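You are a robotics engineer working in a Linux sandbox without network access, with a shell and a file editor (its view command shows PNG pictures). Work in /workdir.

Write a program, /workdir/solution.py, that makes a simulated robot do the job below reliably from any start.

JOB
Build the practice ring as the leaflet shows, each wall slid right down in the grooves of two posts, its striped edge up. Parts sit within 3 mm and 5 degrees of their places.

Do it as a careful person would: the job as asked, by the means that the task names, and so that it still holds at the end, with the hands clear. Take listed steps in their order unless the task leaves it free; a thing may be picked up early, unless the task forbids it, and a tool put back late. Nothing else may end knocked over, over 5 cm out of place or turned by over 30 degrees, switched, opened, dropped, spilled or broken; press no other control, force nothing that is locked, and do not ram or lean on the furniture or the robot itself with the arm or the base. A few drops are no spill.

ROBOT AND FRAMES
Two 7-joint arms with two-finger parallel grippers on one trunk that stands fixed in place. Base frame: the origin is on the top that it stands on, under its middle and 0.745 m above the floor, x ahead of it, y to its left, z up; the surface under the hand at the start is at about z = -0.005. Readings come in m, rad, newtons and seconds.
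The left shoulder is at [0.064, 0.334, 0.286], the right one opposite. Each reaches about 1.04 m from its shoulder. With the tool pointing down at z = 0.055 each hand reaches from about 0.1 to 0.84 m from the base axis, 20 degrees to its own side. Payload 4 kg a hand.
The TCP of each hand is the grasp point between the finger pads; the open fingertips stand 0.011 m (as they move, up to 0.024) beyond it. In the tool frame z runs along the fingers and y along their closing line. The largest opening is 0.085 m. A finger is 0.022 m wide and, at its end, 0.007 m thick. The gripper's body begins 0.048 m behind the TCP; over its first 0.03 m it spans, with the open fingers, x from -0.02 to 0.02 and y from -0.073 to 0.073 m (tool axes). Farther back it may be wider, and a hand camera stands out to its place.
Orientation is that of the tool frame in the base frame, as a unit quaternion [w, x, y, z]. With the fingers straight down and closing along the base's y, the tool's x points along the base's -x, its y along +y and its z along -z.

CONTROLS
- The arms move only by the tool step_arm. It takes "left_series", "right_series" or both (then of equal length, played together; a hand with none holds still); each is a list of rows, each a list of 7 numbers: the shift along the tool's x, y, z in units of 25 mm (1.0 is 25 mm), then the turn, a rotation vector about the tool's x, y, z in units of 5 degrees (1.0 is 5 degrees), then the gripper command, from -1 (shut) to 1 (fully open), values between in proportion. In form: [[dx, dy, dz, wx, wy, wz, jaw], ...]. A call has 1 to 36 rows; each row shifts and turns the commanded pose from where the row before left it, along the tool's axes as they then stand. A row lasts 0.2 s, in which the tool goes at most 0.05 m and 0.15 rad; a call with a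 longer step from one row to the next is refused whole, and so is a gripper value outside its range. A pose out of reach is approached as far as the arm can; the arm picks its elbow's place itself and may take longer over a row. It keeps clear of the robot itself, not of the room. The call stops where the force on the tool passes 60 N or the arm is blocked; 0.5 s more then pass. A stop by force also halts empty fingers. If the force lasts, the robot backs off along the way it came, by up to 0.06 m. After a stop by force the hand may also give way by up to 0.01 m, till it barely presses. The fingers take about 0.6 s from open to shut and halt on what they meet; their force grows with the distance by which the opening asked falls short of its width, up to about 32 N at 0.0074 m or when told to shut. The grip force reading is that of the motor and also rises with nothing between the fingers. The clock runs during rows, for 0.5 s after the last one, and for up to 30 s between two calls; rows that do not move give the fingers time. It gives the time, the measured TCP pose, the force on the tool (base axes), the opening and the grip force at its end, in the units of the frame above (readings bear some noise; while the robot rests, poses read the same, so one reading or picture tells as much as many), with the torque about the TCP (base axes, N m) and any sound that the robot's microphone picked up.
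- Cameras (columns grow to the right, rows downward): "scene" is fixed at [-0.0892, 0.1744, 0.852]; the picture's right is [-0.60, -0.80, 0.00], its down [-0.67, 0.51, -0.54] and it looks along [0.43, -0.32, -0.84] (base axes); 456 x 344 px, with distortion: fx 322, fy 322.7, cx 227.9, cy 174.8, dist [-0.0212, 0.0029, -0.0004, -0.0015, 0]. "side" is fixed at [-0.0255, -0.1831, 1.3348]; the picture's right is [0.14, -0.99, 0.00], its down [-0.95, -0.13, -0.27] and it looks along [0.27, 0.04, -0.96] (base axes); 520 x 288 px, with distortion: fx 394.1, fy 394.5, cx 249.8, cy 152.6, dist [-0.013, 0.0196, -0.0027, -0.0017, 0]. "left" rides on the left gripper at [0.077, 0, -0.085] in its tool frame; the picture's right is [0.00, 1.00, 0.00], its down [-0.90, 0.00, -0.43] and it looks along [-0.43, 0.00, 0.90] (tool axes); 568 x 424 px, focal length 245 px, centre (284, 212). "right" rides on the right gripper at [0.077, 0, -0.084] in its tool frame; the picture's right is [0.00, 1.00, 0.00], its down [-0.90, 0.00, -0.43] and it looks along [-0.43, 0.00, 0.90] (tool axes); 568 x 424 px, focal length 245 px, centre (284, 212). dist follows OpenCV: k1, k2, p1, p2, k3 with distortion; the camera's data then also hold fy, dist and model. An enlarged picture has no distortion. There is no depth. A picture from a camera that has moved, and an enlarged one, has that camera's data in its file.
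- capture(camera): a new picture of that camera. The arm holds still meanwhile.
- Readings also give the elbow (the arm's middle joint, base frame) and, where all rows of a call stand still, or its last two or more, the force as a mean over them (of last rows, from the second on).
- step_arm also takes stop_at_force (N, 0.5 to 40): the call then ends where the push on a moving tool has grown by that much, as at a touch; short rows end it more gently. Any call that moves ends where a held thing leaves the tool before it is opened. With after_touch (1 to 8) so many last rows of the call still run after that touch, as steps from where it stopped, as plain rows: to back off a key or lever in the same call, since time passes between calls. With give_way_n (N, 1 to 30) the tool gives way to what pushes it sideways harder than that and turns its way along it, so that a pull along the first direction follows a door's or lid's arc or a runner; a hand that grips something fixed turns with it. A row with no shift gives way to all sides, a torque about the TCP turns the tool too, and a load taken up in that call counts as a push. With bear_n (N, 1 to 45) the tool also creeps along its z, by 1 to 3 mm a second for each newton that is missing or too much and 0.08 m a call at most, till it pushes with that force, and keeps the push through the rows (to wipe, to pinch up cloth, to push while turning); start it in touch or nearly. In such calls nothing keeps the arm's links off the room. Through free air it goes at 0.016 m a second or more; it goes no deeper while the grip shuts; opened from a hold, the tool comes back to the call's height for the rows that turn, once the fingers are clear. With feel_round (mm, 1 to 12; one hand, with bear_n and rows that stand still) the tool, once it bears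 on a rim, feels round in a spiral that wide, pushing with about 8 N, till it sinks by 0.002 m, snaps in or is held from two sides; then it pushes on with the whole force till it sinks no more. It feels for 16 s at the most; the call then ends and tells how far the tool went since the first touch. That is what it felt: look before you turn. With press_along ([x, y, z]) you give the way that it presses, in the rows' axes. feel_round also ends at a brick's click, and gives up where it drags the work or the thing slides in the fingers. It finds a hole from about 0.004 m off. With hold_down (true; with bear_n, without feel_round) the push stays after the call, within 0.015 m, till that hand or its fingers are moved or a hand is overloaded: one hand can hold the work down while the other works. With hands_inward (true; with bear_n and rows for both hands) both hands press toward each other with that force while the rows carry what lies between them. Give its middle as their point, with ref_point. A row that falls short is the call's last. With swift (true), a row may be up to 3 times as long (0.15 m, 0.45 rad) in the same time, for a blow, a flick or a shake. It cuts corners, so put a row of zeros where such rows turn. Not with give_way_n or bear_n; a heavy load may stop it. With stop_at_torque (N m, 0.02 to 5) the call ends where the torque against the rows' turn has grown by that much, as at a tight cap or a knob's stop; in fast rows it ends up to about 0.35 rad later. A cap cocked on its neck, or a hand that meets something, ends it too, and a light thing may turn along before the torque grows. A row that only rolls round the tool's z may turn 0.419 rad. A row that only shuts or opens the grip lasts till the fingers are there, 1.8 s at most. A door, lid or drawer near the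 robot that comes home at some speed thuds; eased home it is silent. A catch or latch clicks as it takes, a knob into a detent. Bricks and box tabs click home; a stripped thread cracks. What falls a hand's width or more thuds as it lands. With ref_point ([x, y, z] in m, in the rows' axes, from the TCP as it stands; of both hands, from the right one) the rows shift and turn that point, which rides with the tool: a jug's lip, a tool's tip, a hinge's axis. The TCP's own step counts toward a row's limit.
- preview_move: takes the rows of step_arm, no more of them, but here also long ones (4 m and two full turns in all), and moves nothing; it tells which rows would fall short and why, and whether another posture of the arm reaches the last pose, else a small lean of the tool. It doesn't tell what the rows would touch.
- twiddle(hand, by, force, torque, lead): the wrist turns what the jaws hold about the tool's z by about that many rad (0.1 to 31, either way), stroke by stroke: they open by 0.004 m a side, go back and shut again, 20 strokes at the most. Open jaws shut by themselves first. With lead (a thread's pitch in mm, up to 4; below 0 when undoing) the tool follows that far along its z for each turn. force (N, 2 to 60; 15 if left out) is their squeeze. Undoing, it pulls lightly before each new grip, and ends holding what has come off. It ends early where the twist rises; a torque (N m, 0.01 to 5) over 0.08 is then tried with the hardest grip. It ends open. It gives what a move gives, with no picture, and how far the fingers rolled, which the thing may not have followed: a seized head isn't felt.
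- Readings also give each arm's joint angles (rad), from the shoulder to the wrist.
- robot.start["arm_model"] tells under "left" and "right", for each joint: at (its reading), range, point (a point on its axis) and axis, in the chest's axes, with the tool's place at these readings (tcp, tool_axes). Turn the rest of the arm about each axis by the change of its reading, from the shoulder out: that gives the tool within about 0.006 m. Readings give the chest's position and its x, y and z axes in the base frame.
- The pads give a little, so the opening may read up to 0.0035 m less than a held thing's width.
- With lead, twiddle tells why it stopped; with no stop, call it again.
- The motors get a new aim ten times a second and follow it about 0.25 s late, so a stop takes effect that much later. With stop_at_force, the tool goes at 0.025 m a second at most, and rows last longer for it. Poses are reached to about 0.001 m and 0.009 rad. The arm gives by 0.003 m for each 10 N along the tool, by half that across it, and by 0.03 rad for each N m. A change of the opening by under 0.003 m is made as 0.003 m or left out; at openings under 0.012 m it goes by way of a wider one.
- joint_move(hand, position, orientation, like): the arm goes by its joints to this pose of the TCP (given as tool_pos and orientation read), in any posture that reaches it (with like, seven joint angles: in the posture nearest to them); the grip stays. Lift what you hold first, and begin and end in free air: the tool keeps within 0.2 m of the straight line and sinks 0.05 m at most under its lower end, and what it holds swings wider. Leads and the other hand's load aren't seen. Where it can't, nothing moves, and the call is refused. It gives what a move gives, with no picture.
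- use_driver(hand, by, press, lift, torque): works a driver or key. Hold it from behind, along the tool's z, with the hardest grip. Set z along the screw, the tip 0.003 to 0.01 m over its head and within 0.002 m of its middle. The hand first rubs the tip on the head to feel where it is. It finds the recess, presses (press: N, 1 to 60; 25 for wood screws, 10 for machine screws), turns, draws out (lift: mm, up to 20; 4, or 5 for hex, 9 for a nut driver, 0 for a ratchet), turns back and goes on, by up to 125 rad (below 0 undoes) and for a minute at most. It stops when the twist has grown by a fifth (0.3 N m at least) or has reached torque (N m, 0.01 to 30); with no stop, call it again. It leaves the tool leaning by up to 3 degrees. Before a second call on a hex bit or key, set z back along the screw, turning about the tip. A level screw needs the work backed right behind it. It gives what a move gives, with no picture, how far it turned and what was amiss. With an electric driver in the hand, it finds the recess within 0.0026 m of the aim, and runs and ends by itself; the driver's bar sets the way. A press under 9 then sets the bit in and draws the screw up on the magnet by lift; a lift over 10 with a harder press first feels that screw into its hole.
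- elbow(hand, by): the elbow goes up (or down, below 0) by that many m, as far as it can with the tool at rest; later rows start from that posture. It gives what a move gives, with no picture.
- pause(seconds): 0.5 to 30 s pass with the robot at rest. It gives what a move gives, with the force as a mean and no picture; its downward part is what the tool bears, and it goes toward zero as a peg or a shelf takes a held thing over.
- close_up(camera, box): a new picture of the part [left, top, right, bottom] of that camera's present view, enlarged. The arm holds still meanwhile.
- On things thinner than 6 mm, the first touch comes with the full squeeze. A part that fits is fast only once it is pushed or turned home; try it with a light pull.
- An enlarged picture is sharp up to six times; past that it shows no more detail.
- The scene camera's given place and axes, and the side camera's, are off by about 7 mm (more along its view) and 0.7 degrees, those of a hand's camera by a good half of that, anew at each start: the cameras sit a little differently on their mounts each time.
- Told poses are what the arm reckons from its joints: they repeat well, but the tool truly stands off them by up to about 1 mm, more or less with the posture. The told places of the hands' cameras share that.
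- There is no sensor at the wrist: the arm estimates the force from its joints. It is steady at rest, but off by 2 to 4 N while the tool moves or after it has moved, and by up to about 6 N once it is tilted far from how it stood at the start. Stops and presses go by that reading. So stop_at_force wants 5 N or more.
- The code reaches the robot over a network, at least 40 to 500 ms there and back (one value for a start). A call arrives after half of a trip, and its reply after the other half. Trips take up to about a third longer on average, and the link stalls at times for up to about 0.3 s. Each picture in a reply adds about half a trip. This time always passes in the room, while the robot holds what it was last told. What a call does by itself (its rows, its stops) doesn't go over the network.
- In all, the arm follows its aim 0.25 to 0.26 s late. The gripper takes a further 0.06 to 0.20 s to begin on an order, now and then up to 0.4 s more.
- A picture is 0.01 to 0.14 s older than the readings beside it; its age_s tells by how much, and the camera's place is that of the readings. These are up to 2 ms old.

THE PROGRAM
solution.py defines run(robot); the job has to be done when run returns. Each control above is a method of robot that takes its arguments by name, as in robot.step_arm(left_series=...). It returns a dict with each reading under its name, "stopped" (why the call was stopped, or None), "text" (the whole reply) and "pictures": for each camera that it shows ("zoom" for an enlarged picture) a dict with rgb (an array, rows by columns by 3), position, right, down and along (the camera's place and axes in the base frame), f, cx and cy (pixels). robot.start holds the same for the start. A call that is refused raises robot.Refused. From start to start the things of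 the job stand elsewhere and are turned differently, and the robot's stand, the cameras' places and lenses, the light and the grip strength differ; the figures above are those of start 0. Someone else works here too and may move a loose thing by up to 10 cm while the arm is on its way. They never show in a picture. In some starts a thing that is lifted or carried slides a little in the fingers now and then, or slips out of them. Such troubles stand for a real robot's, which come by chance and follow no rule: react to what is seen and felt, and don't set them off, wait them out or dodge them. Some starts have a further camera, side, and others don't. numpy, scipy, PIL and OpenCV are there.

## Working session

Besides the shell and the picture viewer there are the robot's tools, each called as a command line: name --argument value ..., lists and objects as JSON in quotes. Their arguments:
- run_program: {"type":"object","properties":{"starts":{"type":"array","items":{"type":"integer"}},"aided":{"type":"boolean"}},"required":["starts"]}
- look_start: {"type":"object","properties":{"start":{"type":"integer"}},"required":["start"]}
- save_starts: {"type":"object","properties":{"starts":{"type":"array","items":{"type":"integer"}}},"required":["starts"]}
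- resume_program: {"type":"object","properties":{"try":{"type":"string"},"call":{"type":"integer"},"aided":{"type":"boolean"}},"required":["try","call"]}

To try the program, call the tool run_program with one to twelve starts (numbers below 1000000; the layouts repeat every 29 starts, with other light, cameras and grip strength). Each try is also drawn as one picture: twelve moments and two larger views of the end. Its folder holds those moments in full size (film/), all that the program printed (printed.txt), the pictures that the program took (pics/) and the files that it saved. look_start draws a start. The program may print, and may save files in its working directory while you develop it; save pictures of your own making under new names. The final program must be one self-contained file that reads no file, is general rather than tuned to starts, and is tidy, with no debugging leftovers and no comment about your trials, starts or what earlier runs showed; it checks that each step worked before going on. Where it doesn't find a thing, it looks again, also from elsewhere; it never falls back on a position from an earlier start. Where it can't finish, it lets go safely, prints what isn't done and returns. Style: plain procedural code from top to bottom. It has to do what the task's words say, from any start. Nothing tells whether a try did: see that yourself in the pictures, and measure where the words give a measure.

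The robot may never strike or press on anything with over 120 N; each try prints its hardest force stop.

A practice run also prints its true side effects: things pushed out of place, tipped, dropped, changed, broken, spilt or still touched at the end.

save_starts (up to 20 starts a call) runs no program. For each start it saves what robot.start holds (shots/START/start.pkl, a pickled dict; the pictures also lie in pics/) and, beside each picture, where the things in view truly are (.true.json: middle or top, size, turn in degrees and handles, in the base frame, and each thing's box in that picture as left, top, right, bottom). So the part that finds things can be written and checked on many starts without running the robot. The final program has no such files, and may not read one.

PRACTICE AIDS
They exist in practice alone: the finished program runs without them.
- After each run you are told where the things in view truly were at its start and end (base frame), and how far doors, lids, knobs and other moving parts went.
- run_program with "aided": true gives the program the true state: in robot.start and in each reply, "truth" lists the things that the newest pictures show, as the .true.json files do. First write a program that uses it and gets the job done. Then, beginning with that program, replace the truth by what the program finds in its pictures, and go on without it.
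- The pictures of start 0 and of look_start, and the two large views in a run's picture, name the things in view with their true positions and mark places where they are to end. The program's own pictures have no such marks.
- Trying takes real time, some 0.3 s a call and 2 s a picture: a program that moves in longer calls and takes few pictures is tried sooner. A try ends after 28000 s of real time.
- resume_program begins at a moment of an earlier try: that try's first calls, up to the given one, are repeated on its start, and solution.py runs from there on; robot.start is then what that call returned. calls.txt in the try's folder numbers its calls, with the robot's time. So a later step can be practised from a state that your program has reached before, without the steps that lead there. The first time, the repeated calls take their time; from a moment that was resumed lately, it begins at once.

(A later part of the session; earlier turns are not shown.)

View /workdir/v/scene0.png

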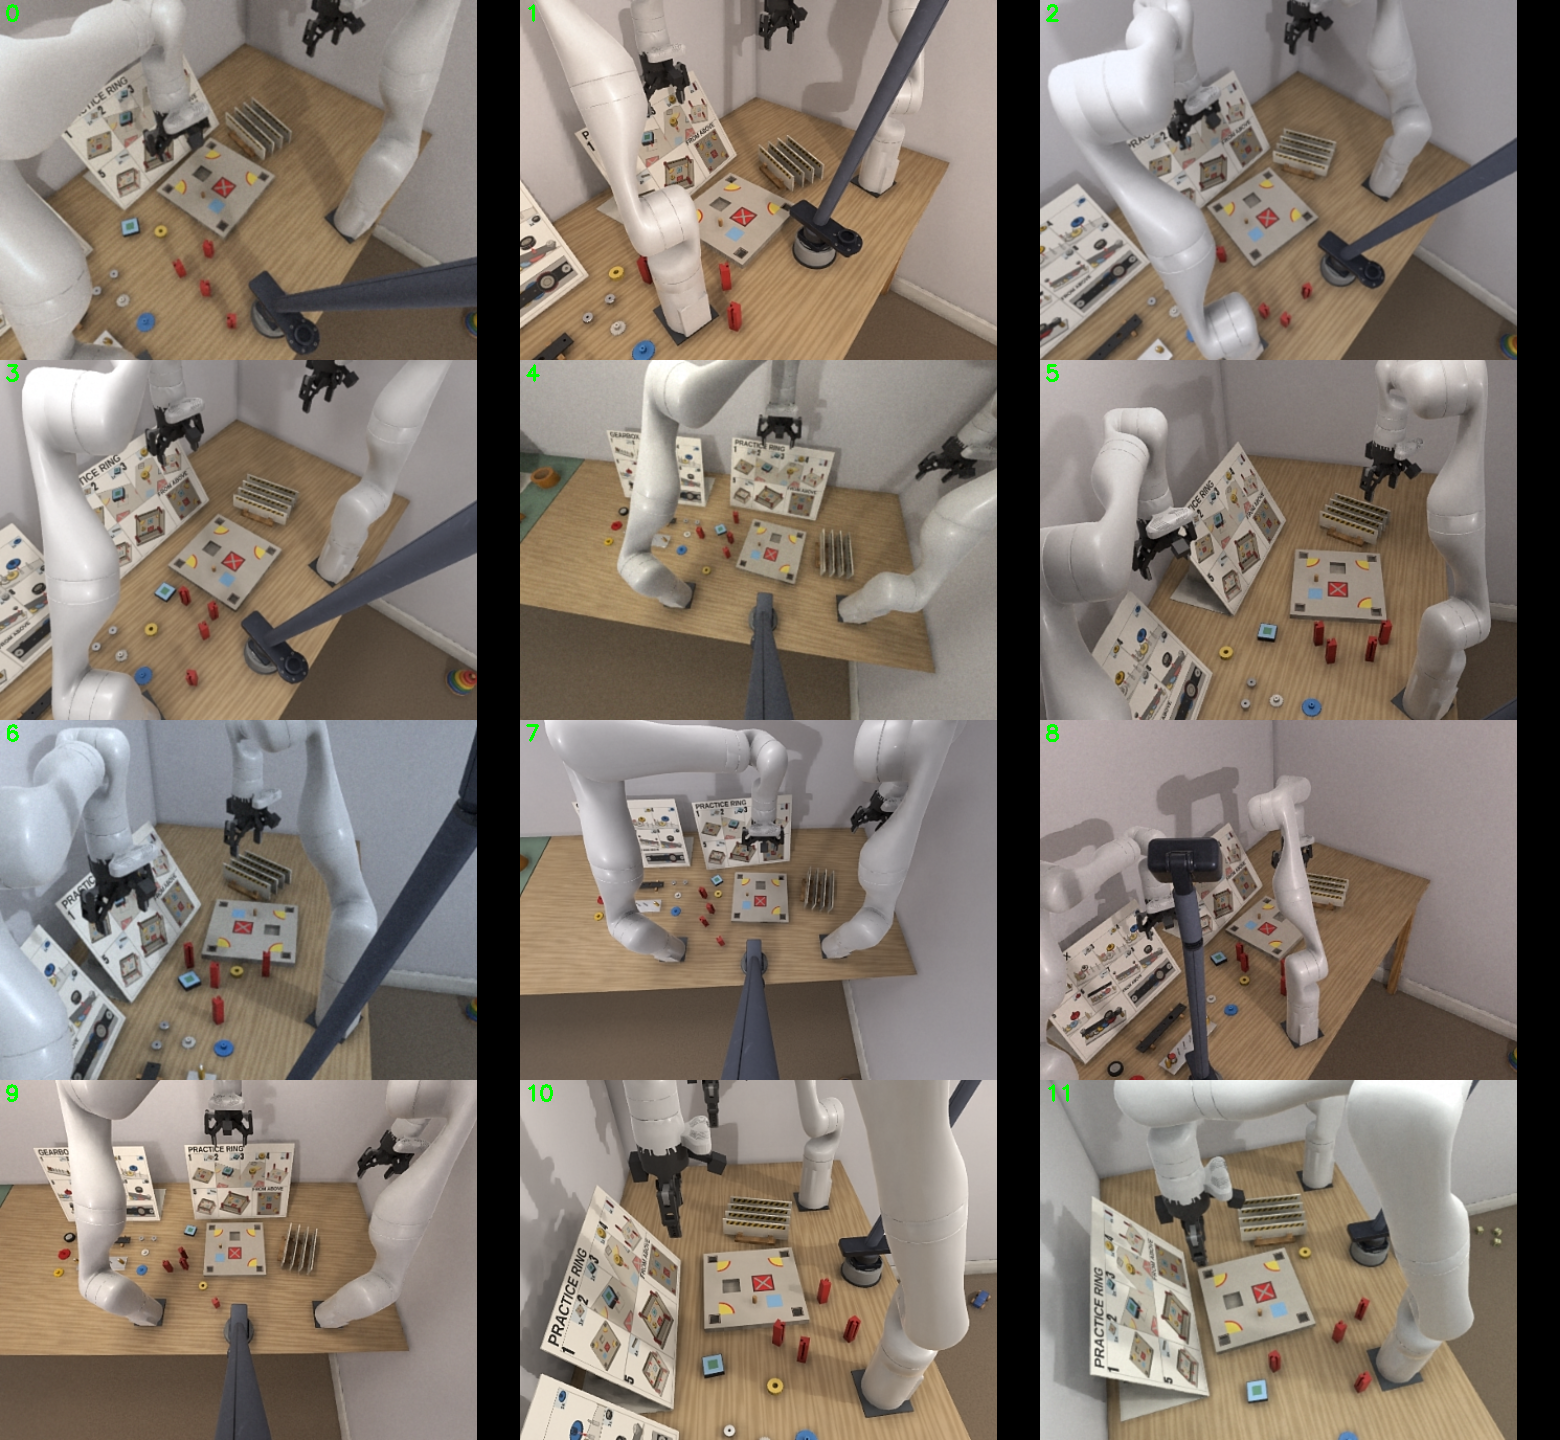

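View /workdir/v/scene12.png

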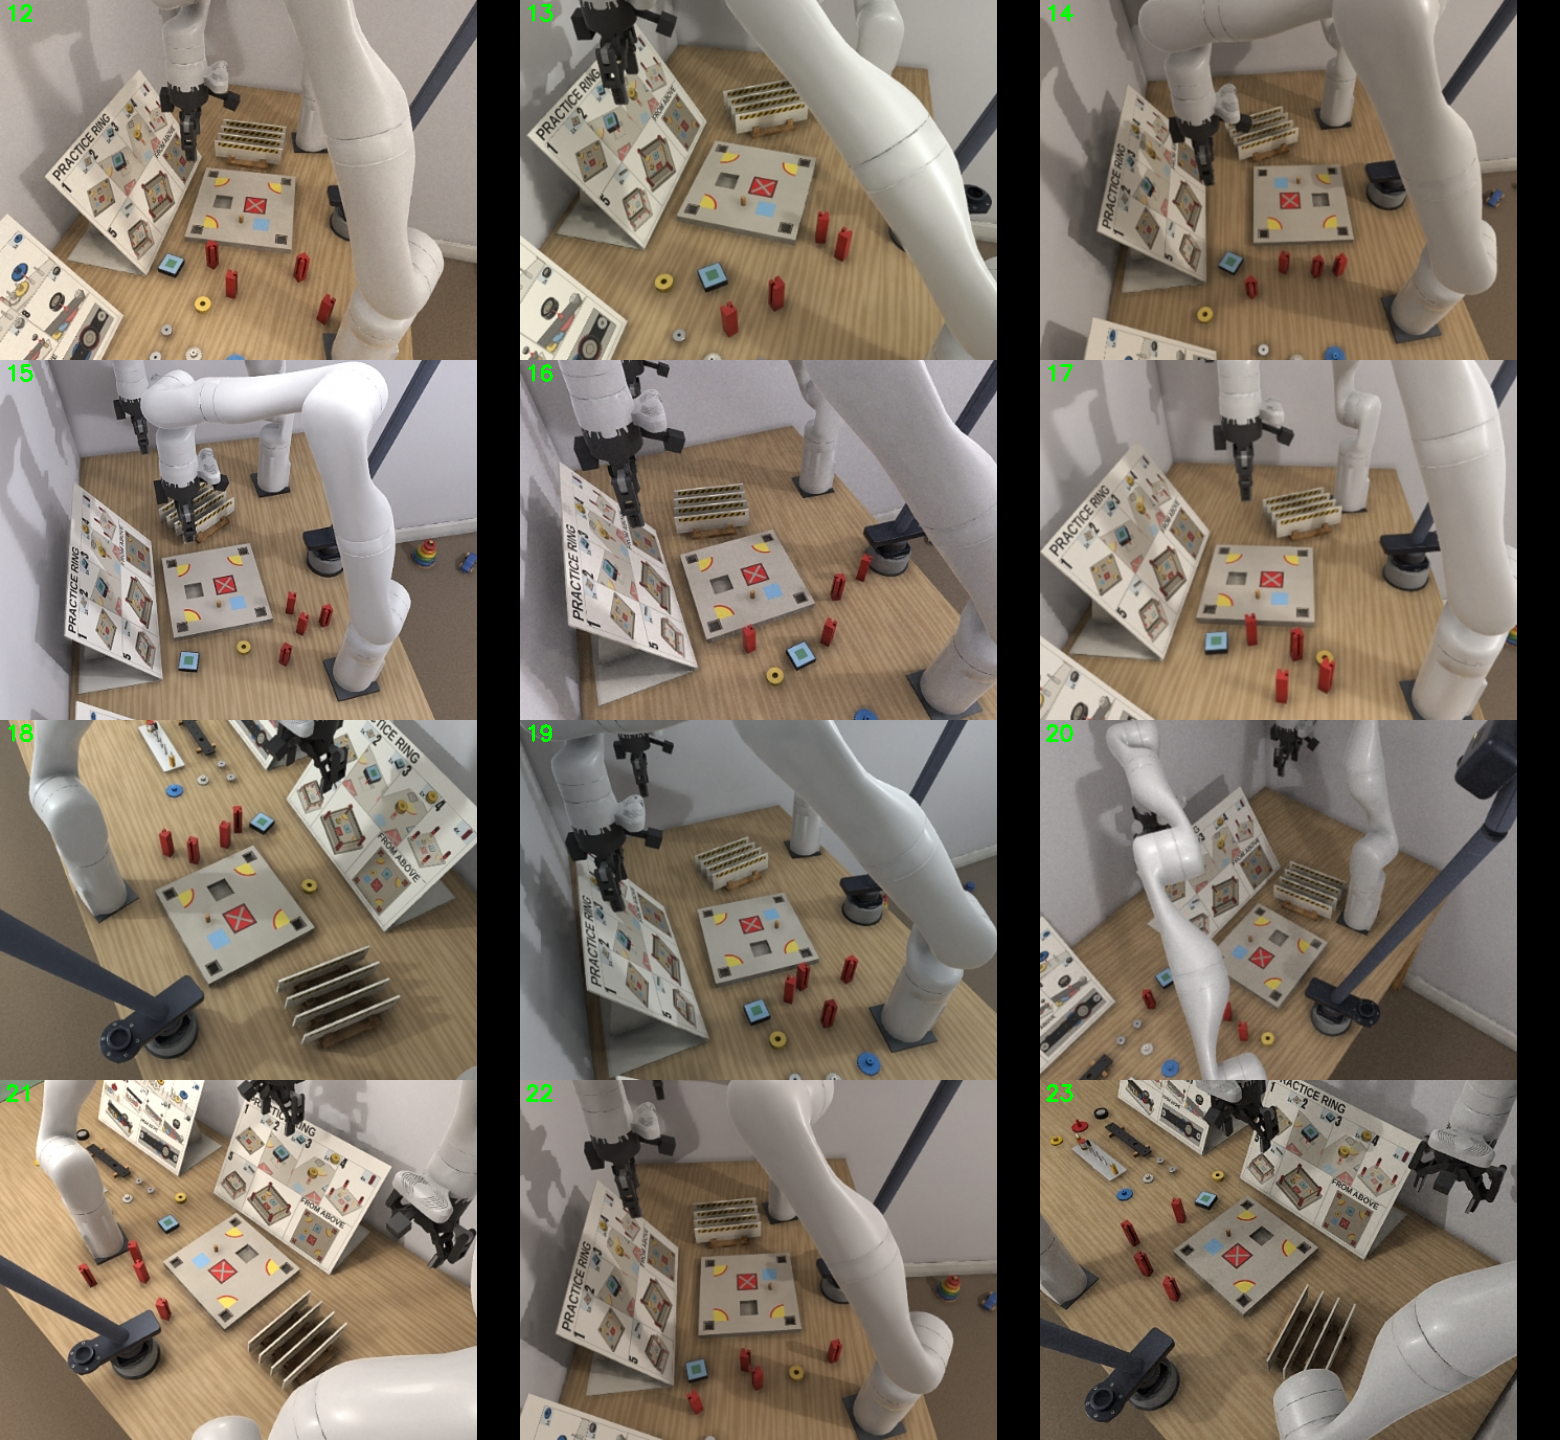

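View /workdir/v/side0.png

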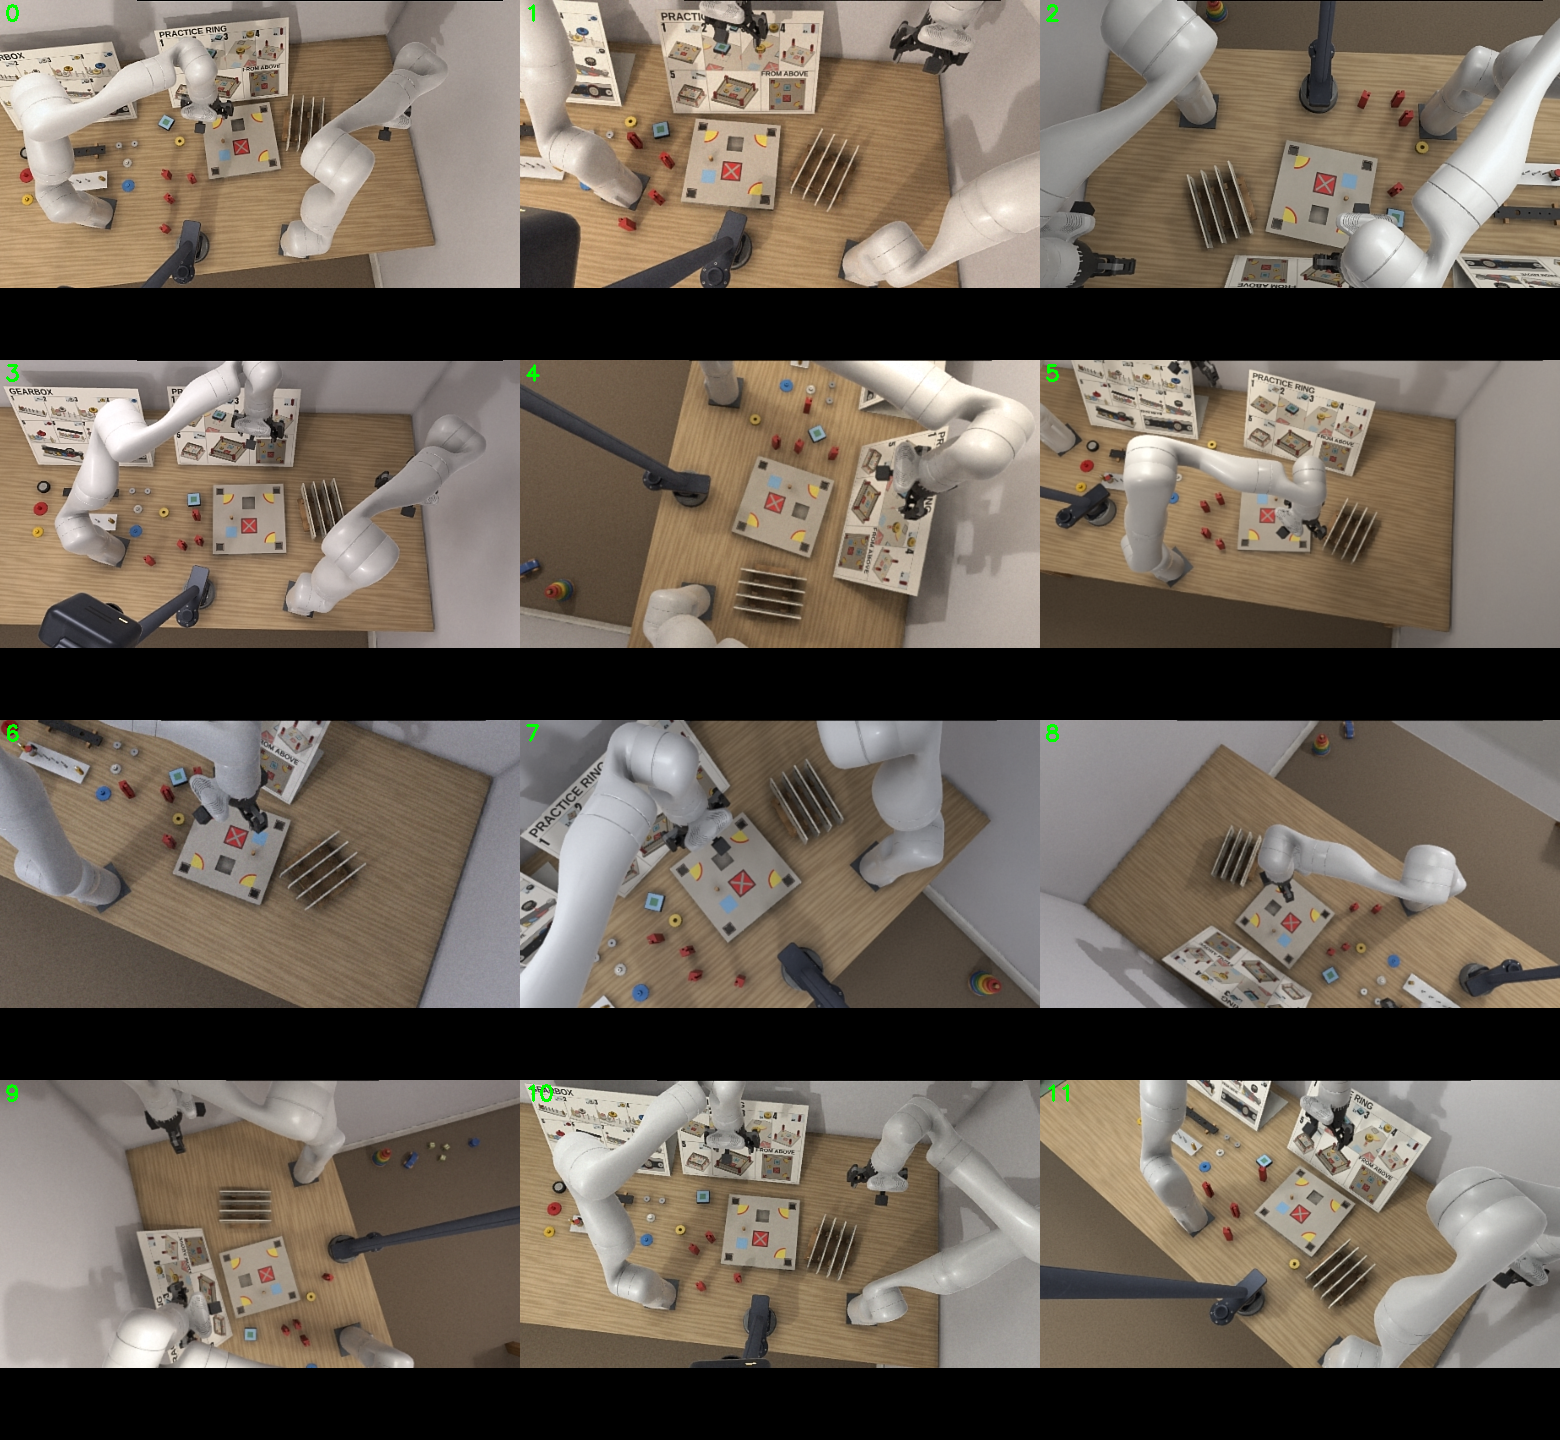

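```bash
cd /workdir; cat > lay.py <<'E'
import json,pickle,glob,cv2,numpy as np
def truth(s):
    T={}
    for f in glob.glob(f'shots/{s}/pics/*.true.json'):
        for t in json.load(open(f))['things']:
            T[(t['name'],tuple(t['centre']))]=t
    return list(T.values())
if __name__=='__main__':
  ims=[]
  for s in range(30):
    im=np.full((260,380,3),255,np.uint8)
    if s<29:
      d=pickle.load(open(f'shots/{s}/start.pkl','rb'))
      P=lambda x,y:(int(170-y*240),int(220-x*240))
      for t in truth(s):
        a=np.radians(t['yaw']);R=np.array([[np.cos(a),-np.sin(a)],[np.sin(a),np.cos(a)]])
        pts=[np.array(t['centre'][:2])+R@(np.array(t['size'][:2])*q/2) for q in [(1,1),(1,-1),(-1,-1),(-1,1)]]
        col={'corner post':(0,0,255),'pit lid':(255,100,0),'small yellow tyre':(0,190,220),'leaflet':(0,150,0)}.get(t['name'],(90,90,90))
        cv2.polylines(im,[np.array([P(*p) for p in pts])],True,col,1)
      for c in [(0.06,0.33),(0.06,-0.33),(0,0)]: cv2.circle(im,P(*c),12,(0,0,0),-1)
      for h in ['left','right']: cv2.drawMarker(im,P(*d[h+'_tool_pos'][:2]),(255,0,255),0,10)
      cv2.putText(im,str(s),(5,20),0,0.6,(0,0,0),1)
    cv2.rectangle(im,(0,0),(379,259),(200,200,200))
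    ims.append(im)
  cv2.imwrite('v/lay.png',np.vstack([np.hstack(ims[i:i+5]) for i in range(0,30,5)]))
E
python3 lay.py
cat > solution.py <<'E'
def run(robot):
    r = robot.close_up(camera="scene", box=[170,55,290,145])
    print(r["text"])
    print({k:v for k,v in r["pictures"]["zoom"].items() if k!='rgb'}, r["pictures"]["zoom"]["rgb"].shape)
    r = robot.step_arm(left_series=[[1.5,0,0,0,0,0,1]]*6)
    print(r["text"], r["pictures"].keys())
    r = robot.step_arm(left_series=[[0,0,0,0,-1,0,1]]*7)
    print(r["text"], r["pictures"].keys())
    r = robot.capture(camera="left")
    print(r["text"], r.keys())
    r = robot.close_up(camera="left", box=[120,50,450,300])
    print(r["text"])
    print({k:v for k,v in r["pictures"]["zoom"].items() if k!='rgb'}, r["pictures"]["zoom"]["rgb"].shape)
    for b in ([130,80,290,200],[270,80,430,200],[130,170,290,290],[270,170,430,290]):
        r = robot.close_up(camera="left", box=b)
        print(r["time"])
E
```

```text
(no output)
```

View /workdir/v/lay.png

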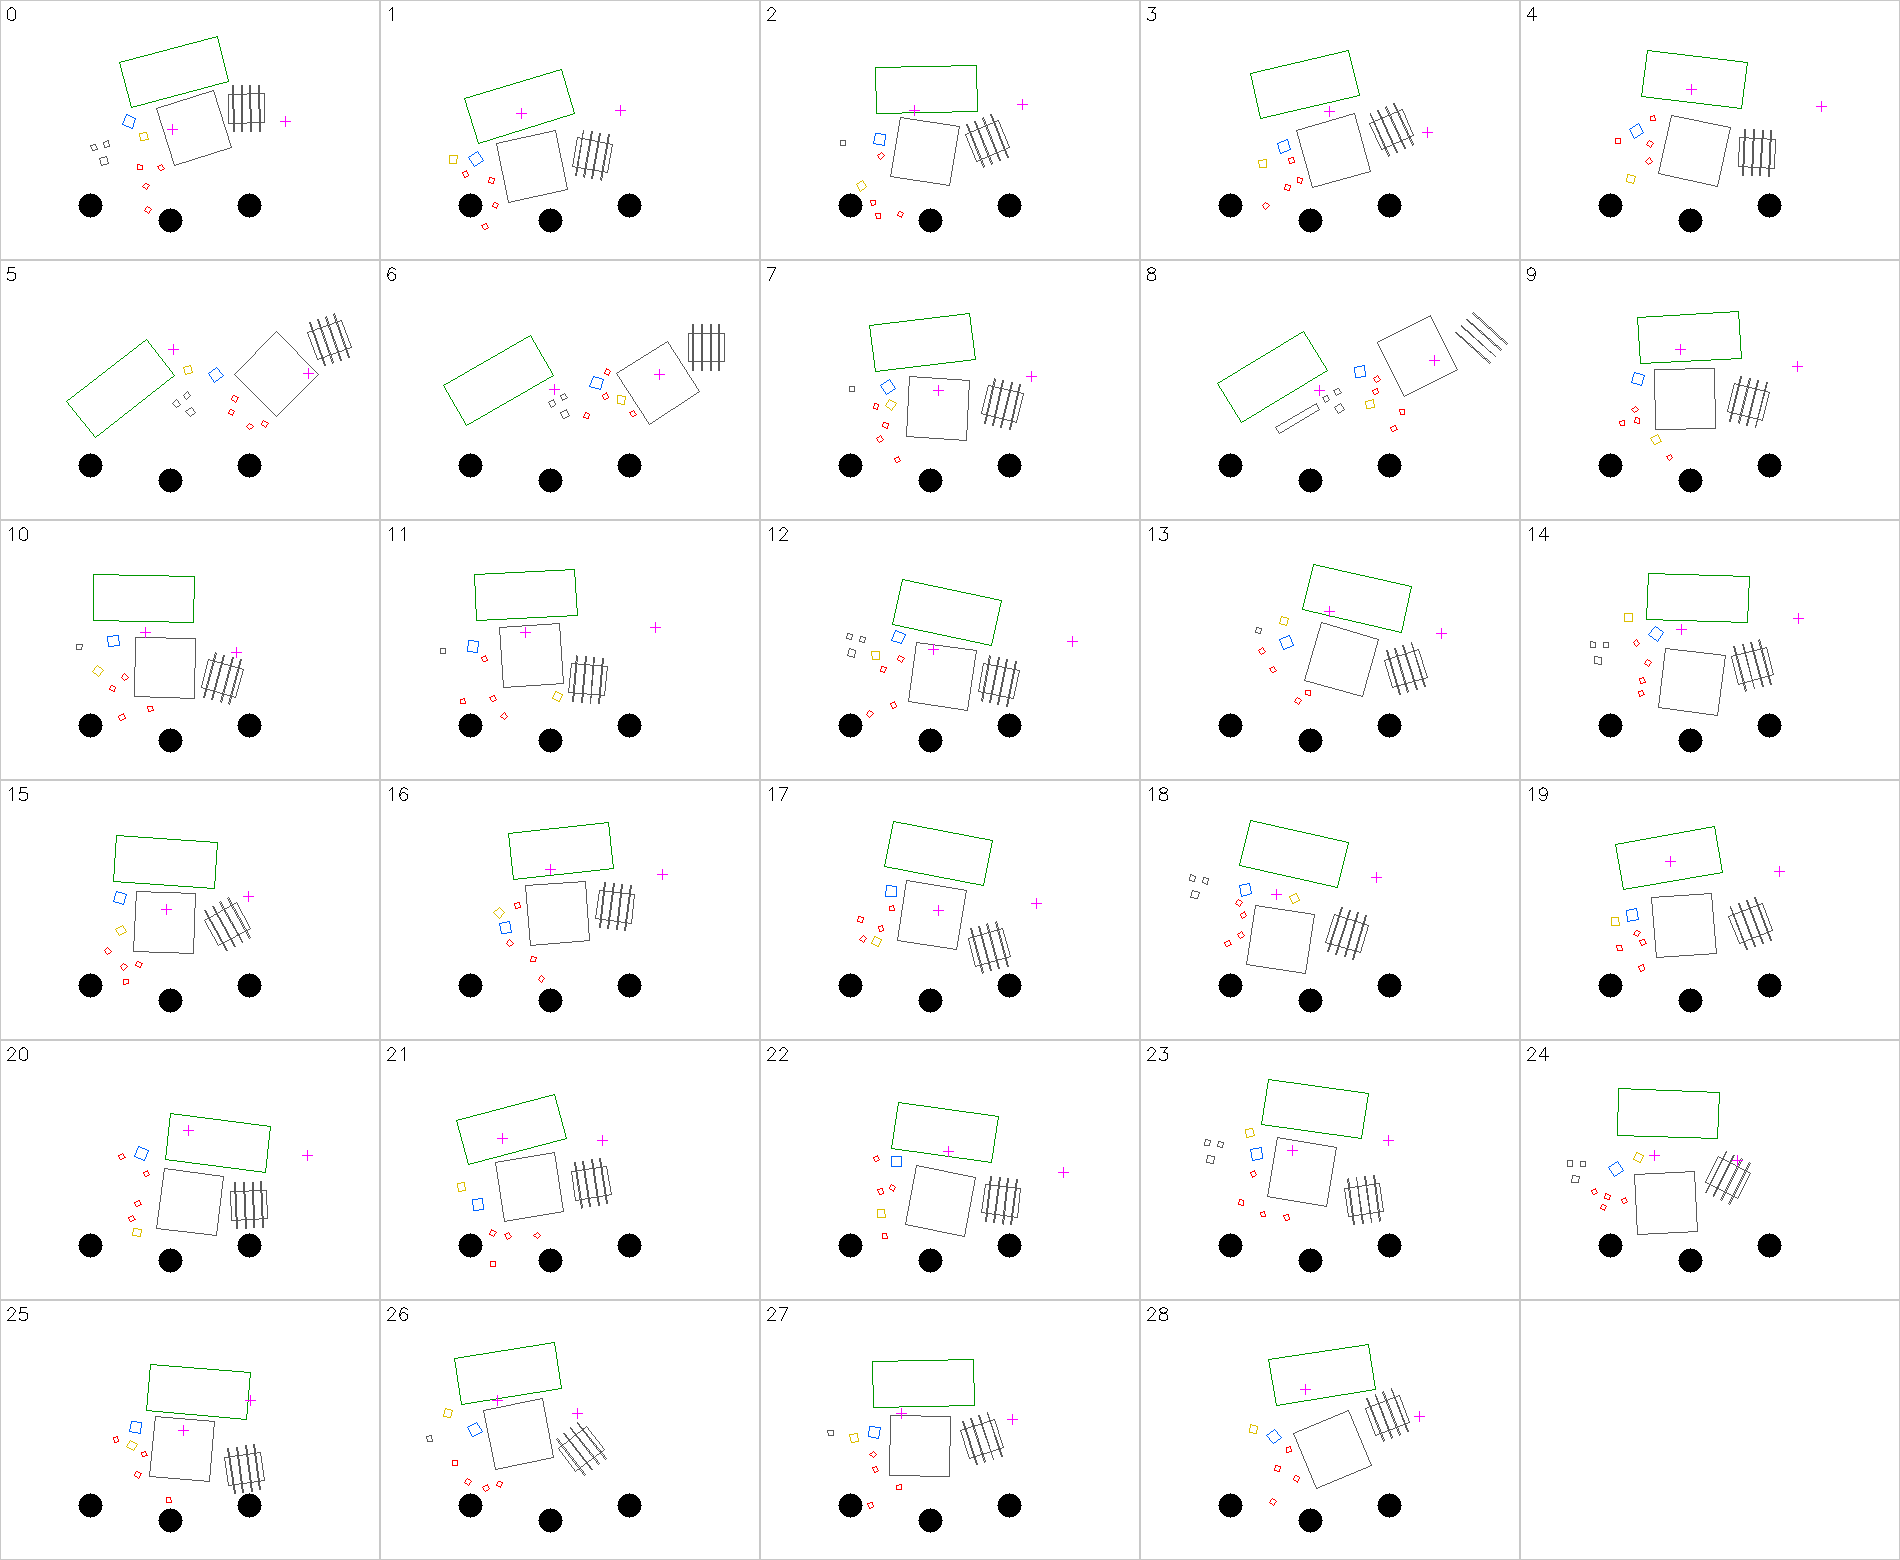

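run_program --starts '[9]' --aided true

```text
start 9: the program crashed; ended at 4 s after 6 calls; force stops 0; side effects: none; picture: runs/003_start9/film.png
truly, at the start (base frame, m): practice ring board middle [0.338, 0.021, 0.013], turned -89.0 degrees; corner post middle [0.248, 0.22, 0.03], turned 170.0 degrees; ring wall middle [0.338, -0.191, 0.033], turned -14.0 degrees; corner post middle [0.094, 0.085, 0.03], turned -54.0 degrees; ring wall middle [0.33, -0.226, 0.033], turned -14.0 degrees; corner post middle [0.294, 0.229, 0.03], turned -139.0 degrees; ring wall middle [0.321, -0.261, 0.033], turned -14.0 degrees; corner post middle [0.236, 0.282, 0.03], turned 2.0 degrees; ring wall middle [0.312, -0.296, 0.033], turned -14.0 degrees; pit lid middle [0.422, 0.218, 0.001], turned -16.0 degrees; small yellow tyre middle [0.168, 0.142, 0.0], turned 30.0 degrees; leaflet middle [0.593, 0.002, 0.126], turned -87.0 degrees; wall holder middle [0.325, -0.243, 0.006], turned -104.0 degrees
truly, at the end (base frame, m): practice ring board middle [0.338, 0.021, 0.013], turned -89.0 degrees; corner post middle [0.248, 0.22, 0.03], turned 170.0 degrees; ring wall middle [0.338, -0.191, 0.033], turned -14.0 degrees; corner post middle [0.094, 0.085, 0.03], turned -54.0 degrees; ring wall middle [0.33, -0.226, 0.033], turned -14.0 degrees; corner post middle [0.294, 0.229, 0.03], turned -139.0 degrees; ring wall middle [0.321, -0.261, 0.033], turned -14.0 degrees; corner post middle [0.236, 0.282, 0.03], turned 2.0 degrees; ring wall middle [0.312, -0.296, 0.033], turned -14.0 degrees; pit lid middle [0.422, 0.218, 0.001], turned -16.0 degrees; small yellow tyre middle [0.168, 0.142, 0.0], turned 30.0 degrees; leaflet middle [0.593, 0.002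, 0.126], turned -87.0 degrees; wall holder middle [0.325, -0.243, 0.006], turned -104.0 degrees
8,  0.0062, -0.909 ]), 'f': 769.7, 'cx': 219.2, 'cy': 456.8, 'age_s': 0.032} (347, 456, 3)
time: 1.9
left_tool_pos: [0.3166, 0.0386, 0.3404]
left_orientation: [0.003, 0.0, 1.0, -0.001]
left_wrist_force: [0.0, 0.1, 0.3]
left_moment: [0.08, 0.02, -0.13]
left_grip_width: 0.0853
left_gripper_force: 0.1
left_joint angles: [0.553, 0.204, -0.368, 1.536, 0.079, 1.41, 2.215]
left_elbow: [0.1342, 0.2908, 0.6979]
right_tool_pos: [0.4729, -0.4482, 0.2821]
right_orientation: [-0.001, 0.002, 1.0, 0.0]
right_wrist_force: [-0.3, 0.2, 0.0]
right_moment: [-0.02, -0.05, -0.03]
right_grip_width: 0.0853
right_gripper_force: 0.0
right_joint angles: [0.452, 0.457, 1.108, 1.587, -0.415, 1.36, -2.442]
right_elbow: [0.236, -0.255, 0.6612]
left joints allow a turn about the tool's z of: [0.873, -5.411]
chest position: [0.0001, -0.0, 0.2859]
chest axes: [[1.0, 0.0, 0.0], [0.0, 1.0, 0.0], [0.0, 0.0, 1.0]]
head pan, tilt: [0.016, 1.141] dict_keys([])
time: 3.8
left_tool_pos: [0.3171, 0.0384, 0.3399]
left_orientation: [0.302, -0.002, 0.953, -0.002]
left_wrist_force: [1.0, -0.4, -0.8]
left_moment: [-0.04, 0.07, -0.04]
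left_grip_width: 0.0853
left_gripper_force: 0.0
left_joint angles: [0.819, 0.037, -0.496, 1.908, 0.682, 1.126, 1.548]
left_elbow: [0.0731, 0.325, 0.7058]
right_tool_pos: [0.4728, -0.4482, 0.2821]
right_orientation: [-0.001, 0.002, 1.0, 0.0]
right_wrist_force: [0.0, 0.0, 0.0]
right_moment: [0.01, 0.0, -0.04]
right_grip_width: 0.0853
right_gripper_force: 0.0
right_joint angles: [0.452, 0.457, 1.108, 1.587, -0.415, 1.36, -2.442]
right_elbow: [0.2352, -0.2551, 0.6611]
left joints allow a turn about the tool's z of: [1.396, -4.538]
chest position: [0.0001, -0.0, 0.2859]
chest axes: [[1.0, 0.0, 0.0], [0.0, 1.0, 0.0], [0.0, 0.0, 1.0]]
head pan, tilt: [0.016, 1.141] dict_keys([])
taken dict_keys(['stopped', 'text', 'taken', 'truth', 'pictures'])
1.70 times; it has an f, cx and cy of its own
{'position': array([0.2041, 0.0386, 0.3657]), 'right': array([-0.0011,  1.    , -0.0036]), 'down': array([0.4923, 0.0037, 0.8704]), 'along': array([ 8.704e-01, -8.000e-04, -4.923e-01]), 'f': 416.0, 'cx': 282.3, 'cy': 274.8, 'age_s': 0.029} (424, 568, 3)
Traceback (most recent call last):
  File "solution.py", line 16, in run
    print(r["time"])
          ~^^^^^^^^
KeyError: 'time'
```

```bash
cd /workdir; ls -R runs; cat runs/003_start9/calls.txt
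```

```text
runs:
003_start9

runs/003_start9:
calls.txt
film
film.png
pics
printed.txt
solution.py

runs/003_start9/film:
00_0s.png
01_0s.png
02_0s.png
03_0s.png
04_0s.png
05_0s.png
06_4s.png
07_4s.png
08_4s.png
09_4s.png
10_4s.png
11_4s.png

runs/003_start9/pics:
000_left.json
000_left.png
000_right.json
000_right.png
000_scene.json
000_scene.png
000_side.json
000_side.png
001_zoom.json
001_zoom.png
004_left.json
004_left.png
005_zoom.json
005_zoom.png
006_zoom.json
006_zoom.png
1 0.1 s close_up
2 1.9 s step_arm
3 3.8 s step_arm
4 3.9 s capture
5 4.0 s close_up
6 4.0 s close_up
```

View /workdir/runs/003_start9/pics/004_left.png

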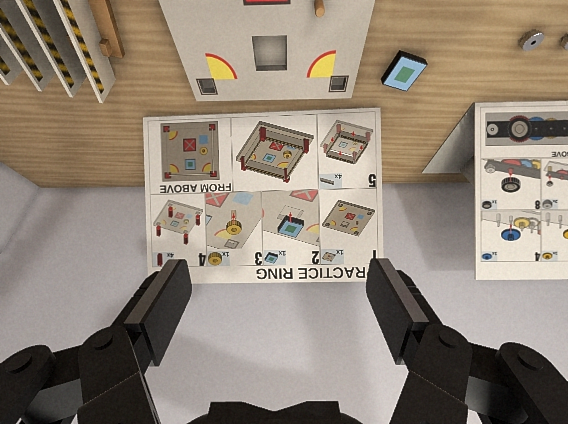

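View /workdir/runs/003_start9/pics/005_zoom.png

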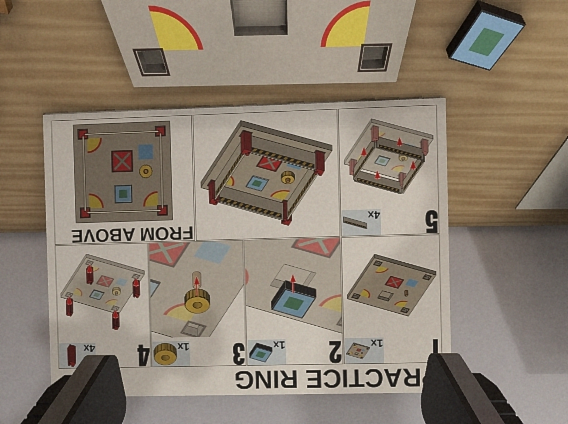

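View /workdir/runs/003_start9/film.png

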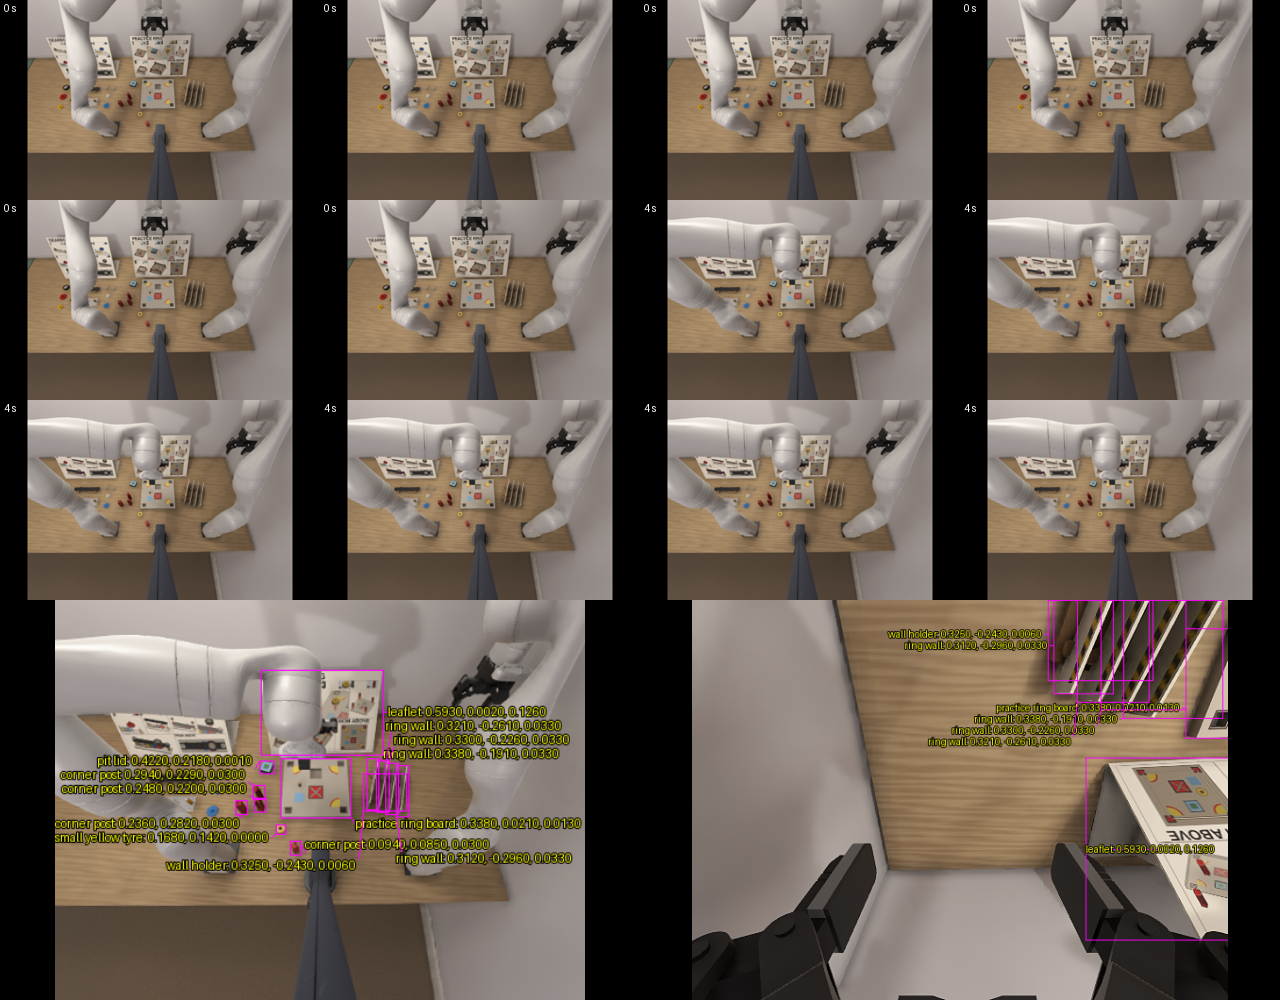

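```bash
cd /workdir; cat > base.py <<'E'
import numpy as np, cv2, pickle
from scipy.spatial.transform import Rotation as Rot
S={}
def pose(h):
    q=S['r'][h+'_orientation']
    return np.array(S['r'][h+'_tool_pos']), Rot.from_quat([q[1],q[2],q[3],q[0]]).as_matrix()
def down(yaw,pitch=0):
    return Rot.from_euler('z',yaw).as_matrix()@np.diag([-1.,1,-1])@Rot.from_euler('y',pitch).as_matrix()
def rows_to(p0,R0,p1,R1,jaw,step=0.04,ang=0.14):
    rv=Rot.from_matrix(R0.T@R1).as_rotvec()
    n=max(1,int(np.ceil(max(np.linalg.norm(p1-p0)/step,np.linalg.norm(rv)/ang))))
    rows=[];R=R0
    for i in range(n):
        rows.append([*(R.T@(p1-p0)/n/0.025),*(np.degrees(rv)/n/5),jaw]); R=R@Rot.from_rotvec(rv/n).as_matrix()
    return [[float(x) for x in r] for r in rows]
def go(robot,h,p,R,jaw=1,**kw):
    p0,R0=pose(h)
    rows=rows_to(p0,R0,np.array(p),R,jaw)
    for i in range(0,len(rows),36):
        S['r']=robot.step_arm(**{h+'_series':rows[i:i+36]},**kw)
    return S['r']
def proj(pic,P):
    d=np.array(P)-pic['position']
    z=d@pic['along']
    return np.stack([pic['cx']+pic['f']*(d@pic['right'])/z,pic['cy']+pic['f']*(d@pic['down'])/z],-1)
def zoom(robot,h,pic,P,k=6):
    u,v=proj(pic,P); w,hh=284/k,212/k
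    return robot.close_up(camera=h,box=[int(u-w),int(v-hh),int(u+w),int(v+hh)])['pictures']['zoom']
E
cat base.py > solution.py; cat >> solution.py <<'E'
def run(robot):
    S['r']=robot.start
    T=robot.start['truth']; print(T)
    go(robot,'left',[0.3166,0.0386,0.34],down(0,np.radians(-40)))
    pic=robot.capture(camera='left')['pictures']['left']
    for b in ([140,88,270,185],[260,85,390,182],[140,160,270,257],[260,160,390,257],[230,88,325,172],[145,88,240,172]):
        robot.close_up(camera="left", box=b)
    for P in ([0.422,0.218,0.009],[0.248,0.22,0.05],[0.236,0.282,0.05],[0.168,0.142,0.007],[0.338,0.021,0.013]):
        r=go(robot,'left',[P[0]+0.03,P[1],0.13],down(0))
        print(r['text'])
        pic=robot.capture(camera='left')['pictures']['left']
        zoom(robot,'left',pic,P,5)
    for P in ([0.44,0.12,0.013],[0.24,0.12,0.013],[0.40,0.02,0.013],[0.34,0.08,0.02]):
        r=go(robot,'left',[P[0]+0.03,P[1],0.1],down(0))
        pic=robot.capture(camera='left')['pictures']['left']
        zoom(robot,'left',pic,P,4)
    go(robot,'left',[0.35,0.2,0.3],down(0))
    go(robot,'right',[0.35,-0.243,0.2],down(0))
    pic=robot.capture(camera='right')['pictures']['right']
    zoom(robot,'right',pic,[0.325,-0.243,0.05],2)
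    r=go(robot,'right',[0.325,-0.26,0.15],down(np.radians(80)))
    print(r['text'])
    pic=robot.capture(camera='right')['pictures']['right']
    zoom(robot,'right',pic,[0.325,-0.243,0.04],2)
    zoom(robot,'right',pic,[0.40,-0.31,0.04],4)
    print(robot.preview_move(right_series=[[0,0,0,0,0,40,1],[0,0,0,0,0,30,1],[40,0,0,0,0,0,1]]))
    print(robot.preview_move(left_series=[[14,0,0,0,0,0,1],[0,-4,8,0,0,0,1]]))
E
```

```text
(no output)
```

run_program --starts '[9]' --aided true

```text
start 9: the program ran to its end; ended at 29 s after 45 calls; force stops 0; side effects: none; picture: runs/004_start9/film.png
truly, at the start (base frame, m): practice ring board middle [0.338, 0.021, 0.013], turned -89.0 degrees; corner post middle [0.248, 0.22, 0.03], turned 170.0 degrees; ring wall middle [0.338, -0.191, 0.033], turned -14.0 degrees; corner post middle [0.094, 0.085, 0.03], turned -54.0 degrees; ring wall middle [0.33, -0.226, 0.033], turned -14.0 degrees; corner post middle [0.294, 0.229, 0.03], turned -139.0 degrees; ring wall middle [0.321, -0.261, 0.033], turned -14.0 degrees; corner post middle [0.236, 0.282, 0.03], turned 2.0 degrees; ring wall middle [0.312, -0.296, 0.033], turned -14.0 degrees; pit lid middle [0.422, 0.218, 0.001], turned -16.0 degrees; small yellow tyre middle [0.168, 0.142, 0.0], turned 30.0 degrees; leaflet middle [0.593, 0.002, 0.126], turned -87.0 degrees; wall holder middle [0.325, -0.243, 0.006], turned -104.0 degrees
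truly, at the end (base frame, m): practice ring board middle [0.338, 0.021, 0.013], turned -89.0 degrees; corner post middle [0.248, 0.22, 0.03], turned 170.0 degrees; ring wall middle [0.338, -0.191, 0.033], turned -14.0 degrees; corner post middle [0.094, 0.085, 0.03], turned -54.0 degrees; ring wall middle [0.33, -0.226, 0.033], turned -14.0 degrees; corner post middle [0.294, 0.229, 0.03], turned -139.0 degrees; ring wall middle [0.321, -0.261, 0.033], turned -14.0 degrees; corner post middle [0.236, 0.282, 0.03], turned 2.0 degrees; ring wall middle [0.312, -0.296, 0.033], turned -14.0 degrees; pit lid middle [0.422, 0.218, 0.001], turned -16.0 degrees; small yellow tyre middle [0.168, 0.142, 0.0], turned 30.0 degrees; wall holder middle [0.325, -0.243, 0.006], turned -104.0 degrees; white gear middle [0.314, 0.401, 0.001], turned -89.0 degrees; leaflet middle [0.593, 0.002, 0.126], turned -87.0 degrees; blue gear middle [0.234, 0.399, 0.001], turned -49.0 degrees
ize': [0.42, 0.193, 0.265], 'yaw': -87.0, 'tilt': 0, 'foot_top_z': [-0.007, 0.258]}, {'name': 'blue gear', 'centre': [0.234, 0.399, 0.001], 'size': [0.041, 0.041, 0.016], 'yaw': -49.0, 'tilt': 0, 'foot_top_z': [-0.007, 0.009]}], 'pictures': {}}
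{'stopped': None, 'text': 'every row is in reach', 'every row is in reach': '', 'truth': [{'name': 'practice ring board', 'centre': [0.338, 0.021, 0.013], 'size': [0.25, 0.25, 0.04], 'yaw': -89.0, 'tilt': 0, 'foot_top_z': [-0.007, 0.033]}, {'name': 'corner post', 'centre': [0.248, 0.22, 0.03], 'size': [0.02, 0.02, 0.074], 'yaw': 170.0, 'tilt': 0, 'foot_top_z': [-0.007, 0.067]}, {'name': 'ring wall', 'centre': [0.338, -0.191, 0.033], 'size': [0.191, 0.004, 0.056], 'yaw': -14.0, 'tilt': 0, 'foot_top_z': [0.005, 0.061]}, {'name': 'corner post', 'centre': [0.094, 0.085, 0.03], 'size': [0.02, 0.02, 0.074], 'yaw': -54.0, 'tilt': 0, 'foot_top_z': [-0.007, 0.067]}, {'name': 'ring wall', 'centre': [0.33, -0.226, 0.033], 'size': [0.191, 0.004, 0.056], 'yaw': -14.0, 'tilt': 0, 'foot_top_z': [0.005, 0.061]}, {'name': 'corner post', 'centre': [0.294, 0.229, 0.03], 'size': [0.02, 0.02, 0.074], 'yaw': -139.0, 'tilt': 0, 'foot_top_z': [-0.007, 0.067]}, {'name': 'ring wall', 'centre': [0.321, -0.261, 0.033], 'size': [0.191, 0.004, 0.056], 'yaw': -14.0, 'tilt': 0, 'foot_top_z': [0.005, 0.061]}, {'name': 'corner post', 'centre': [0.236, 0.282, 0.03], 'size': [0.02, 0.02, 0.074], 'yaw': 2.0, 'tilt': 0, 'foot_top_z': [-0.007, 0.067]}, {'name': 'ring wall', 'centre': [0.312, -0.296, 0.033], 'size': [0.191, 0.004, 0.056], 'yaw': -14.0, 'tilt': 0, 'foot_top_z': [0.005, 0.061]}, {'name': 'pit lid', 'centre': [0.422, 0.218, 0.001], 'size': [0.044, 0.044, 0.016], 'yaw': -16.0, 'tilt': 0, 'foot_top_z': [-0.007, 0.009]}, {'name': 'small yellow tyre', 'centre': [0.168, 0.142, 0.0], 'size': [0.032, 0.032, 0.014], 'yaw': 30.0, 'tilt': 0, 'foot_top_z': [-0.007, 0.007]}, {'name': 'wall holder', 'centre': [0.325, -0.243, 0.006], 'size': [0.15, 0.12, 0.026], 'yaw': -104.0, 'tilt': 0, 'foot_top_z': [-0.007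, 0.019]}, {'name': 'white gear', 'centre': [0.314, 0.401, 0.001], 'size': [0.029, 0.029, 0.016], 'yaw': -89.0, 'tilt': 0, 'foot_top_z': [-0.007, 0.009]}, {'name': 'leaflet', 'centre': [0.593, 0.002, 0.126], 'size': [0.42, 0.193, 0.265], 'yaw': -87.0, 'tilt': 0, 'foot_top_z': [-0.007, 0.258]}, {'name': 'blue gear', 'centre': [0.234, 0.399, 0.001], 'size': [0.041, 0.041, 0.016], 'yaw': -49.0, 'tilt': 0, 'foot_top_z': [-0.007, 0.009]}], 'pictures': {}}
```

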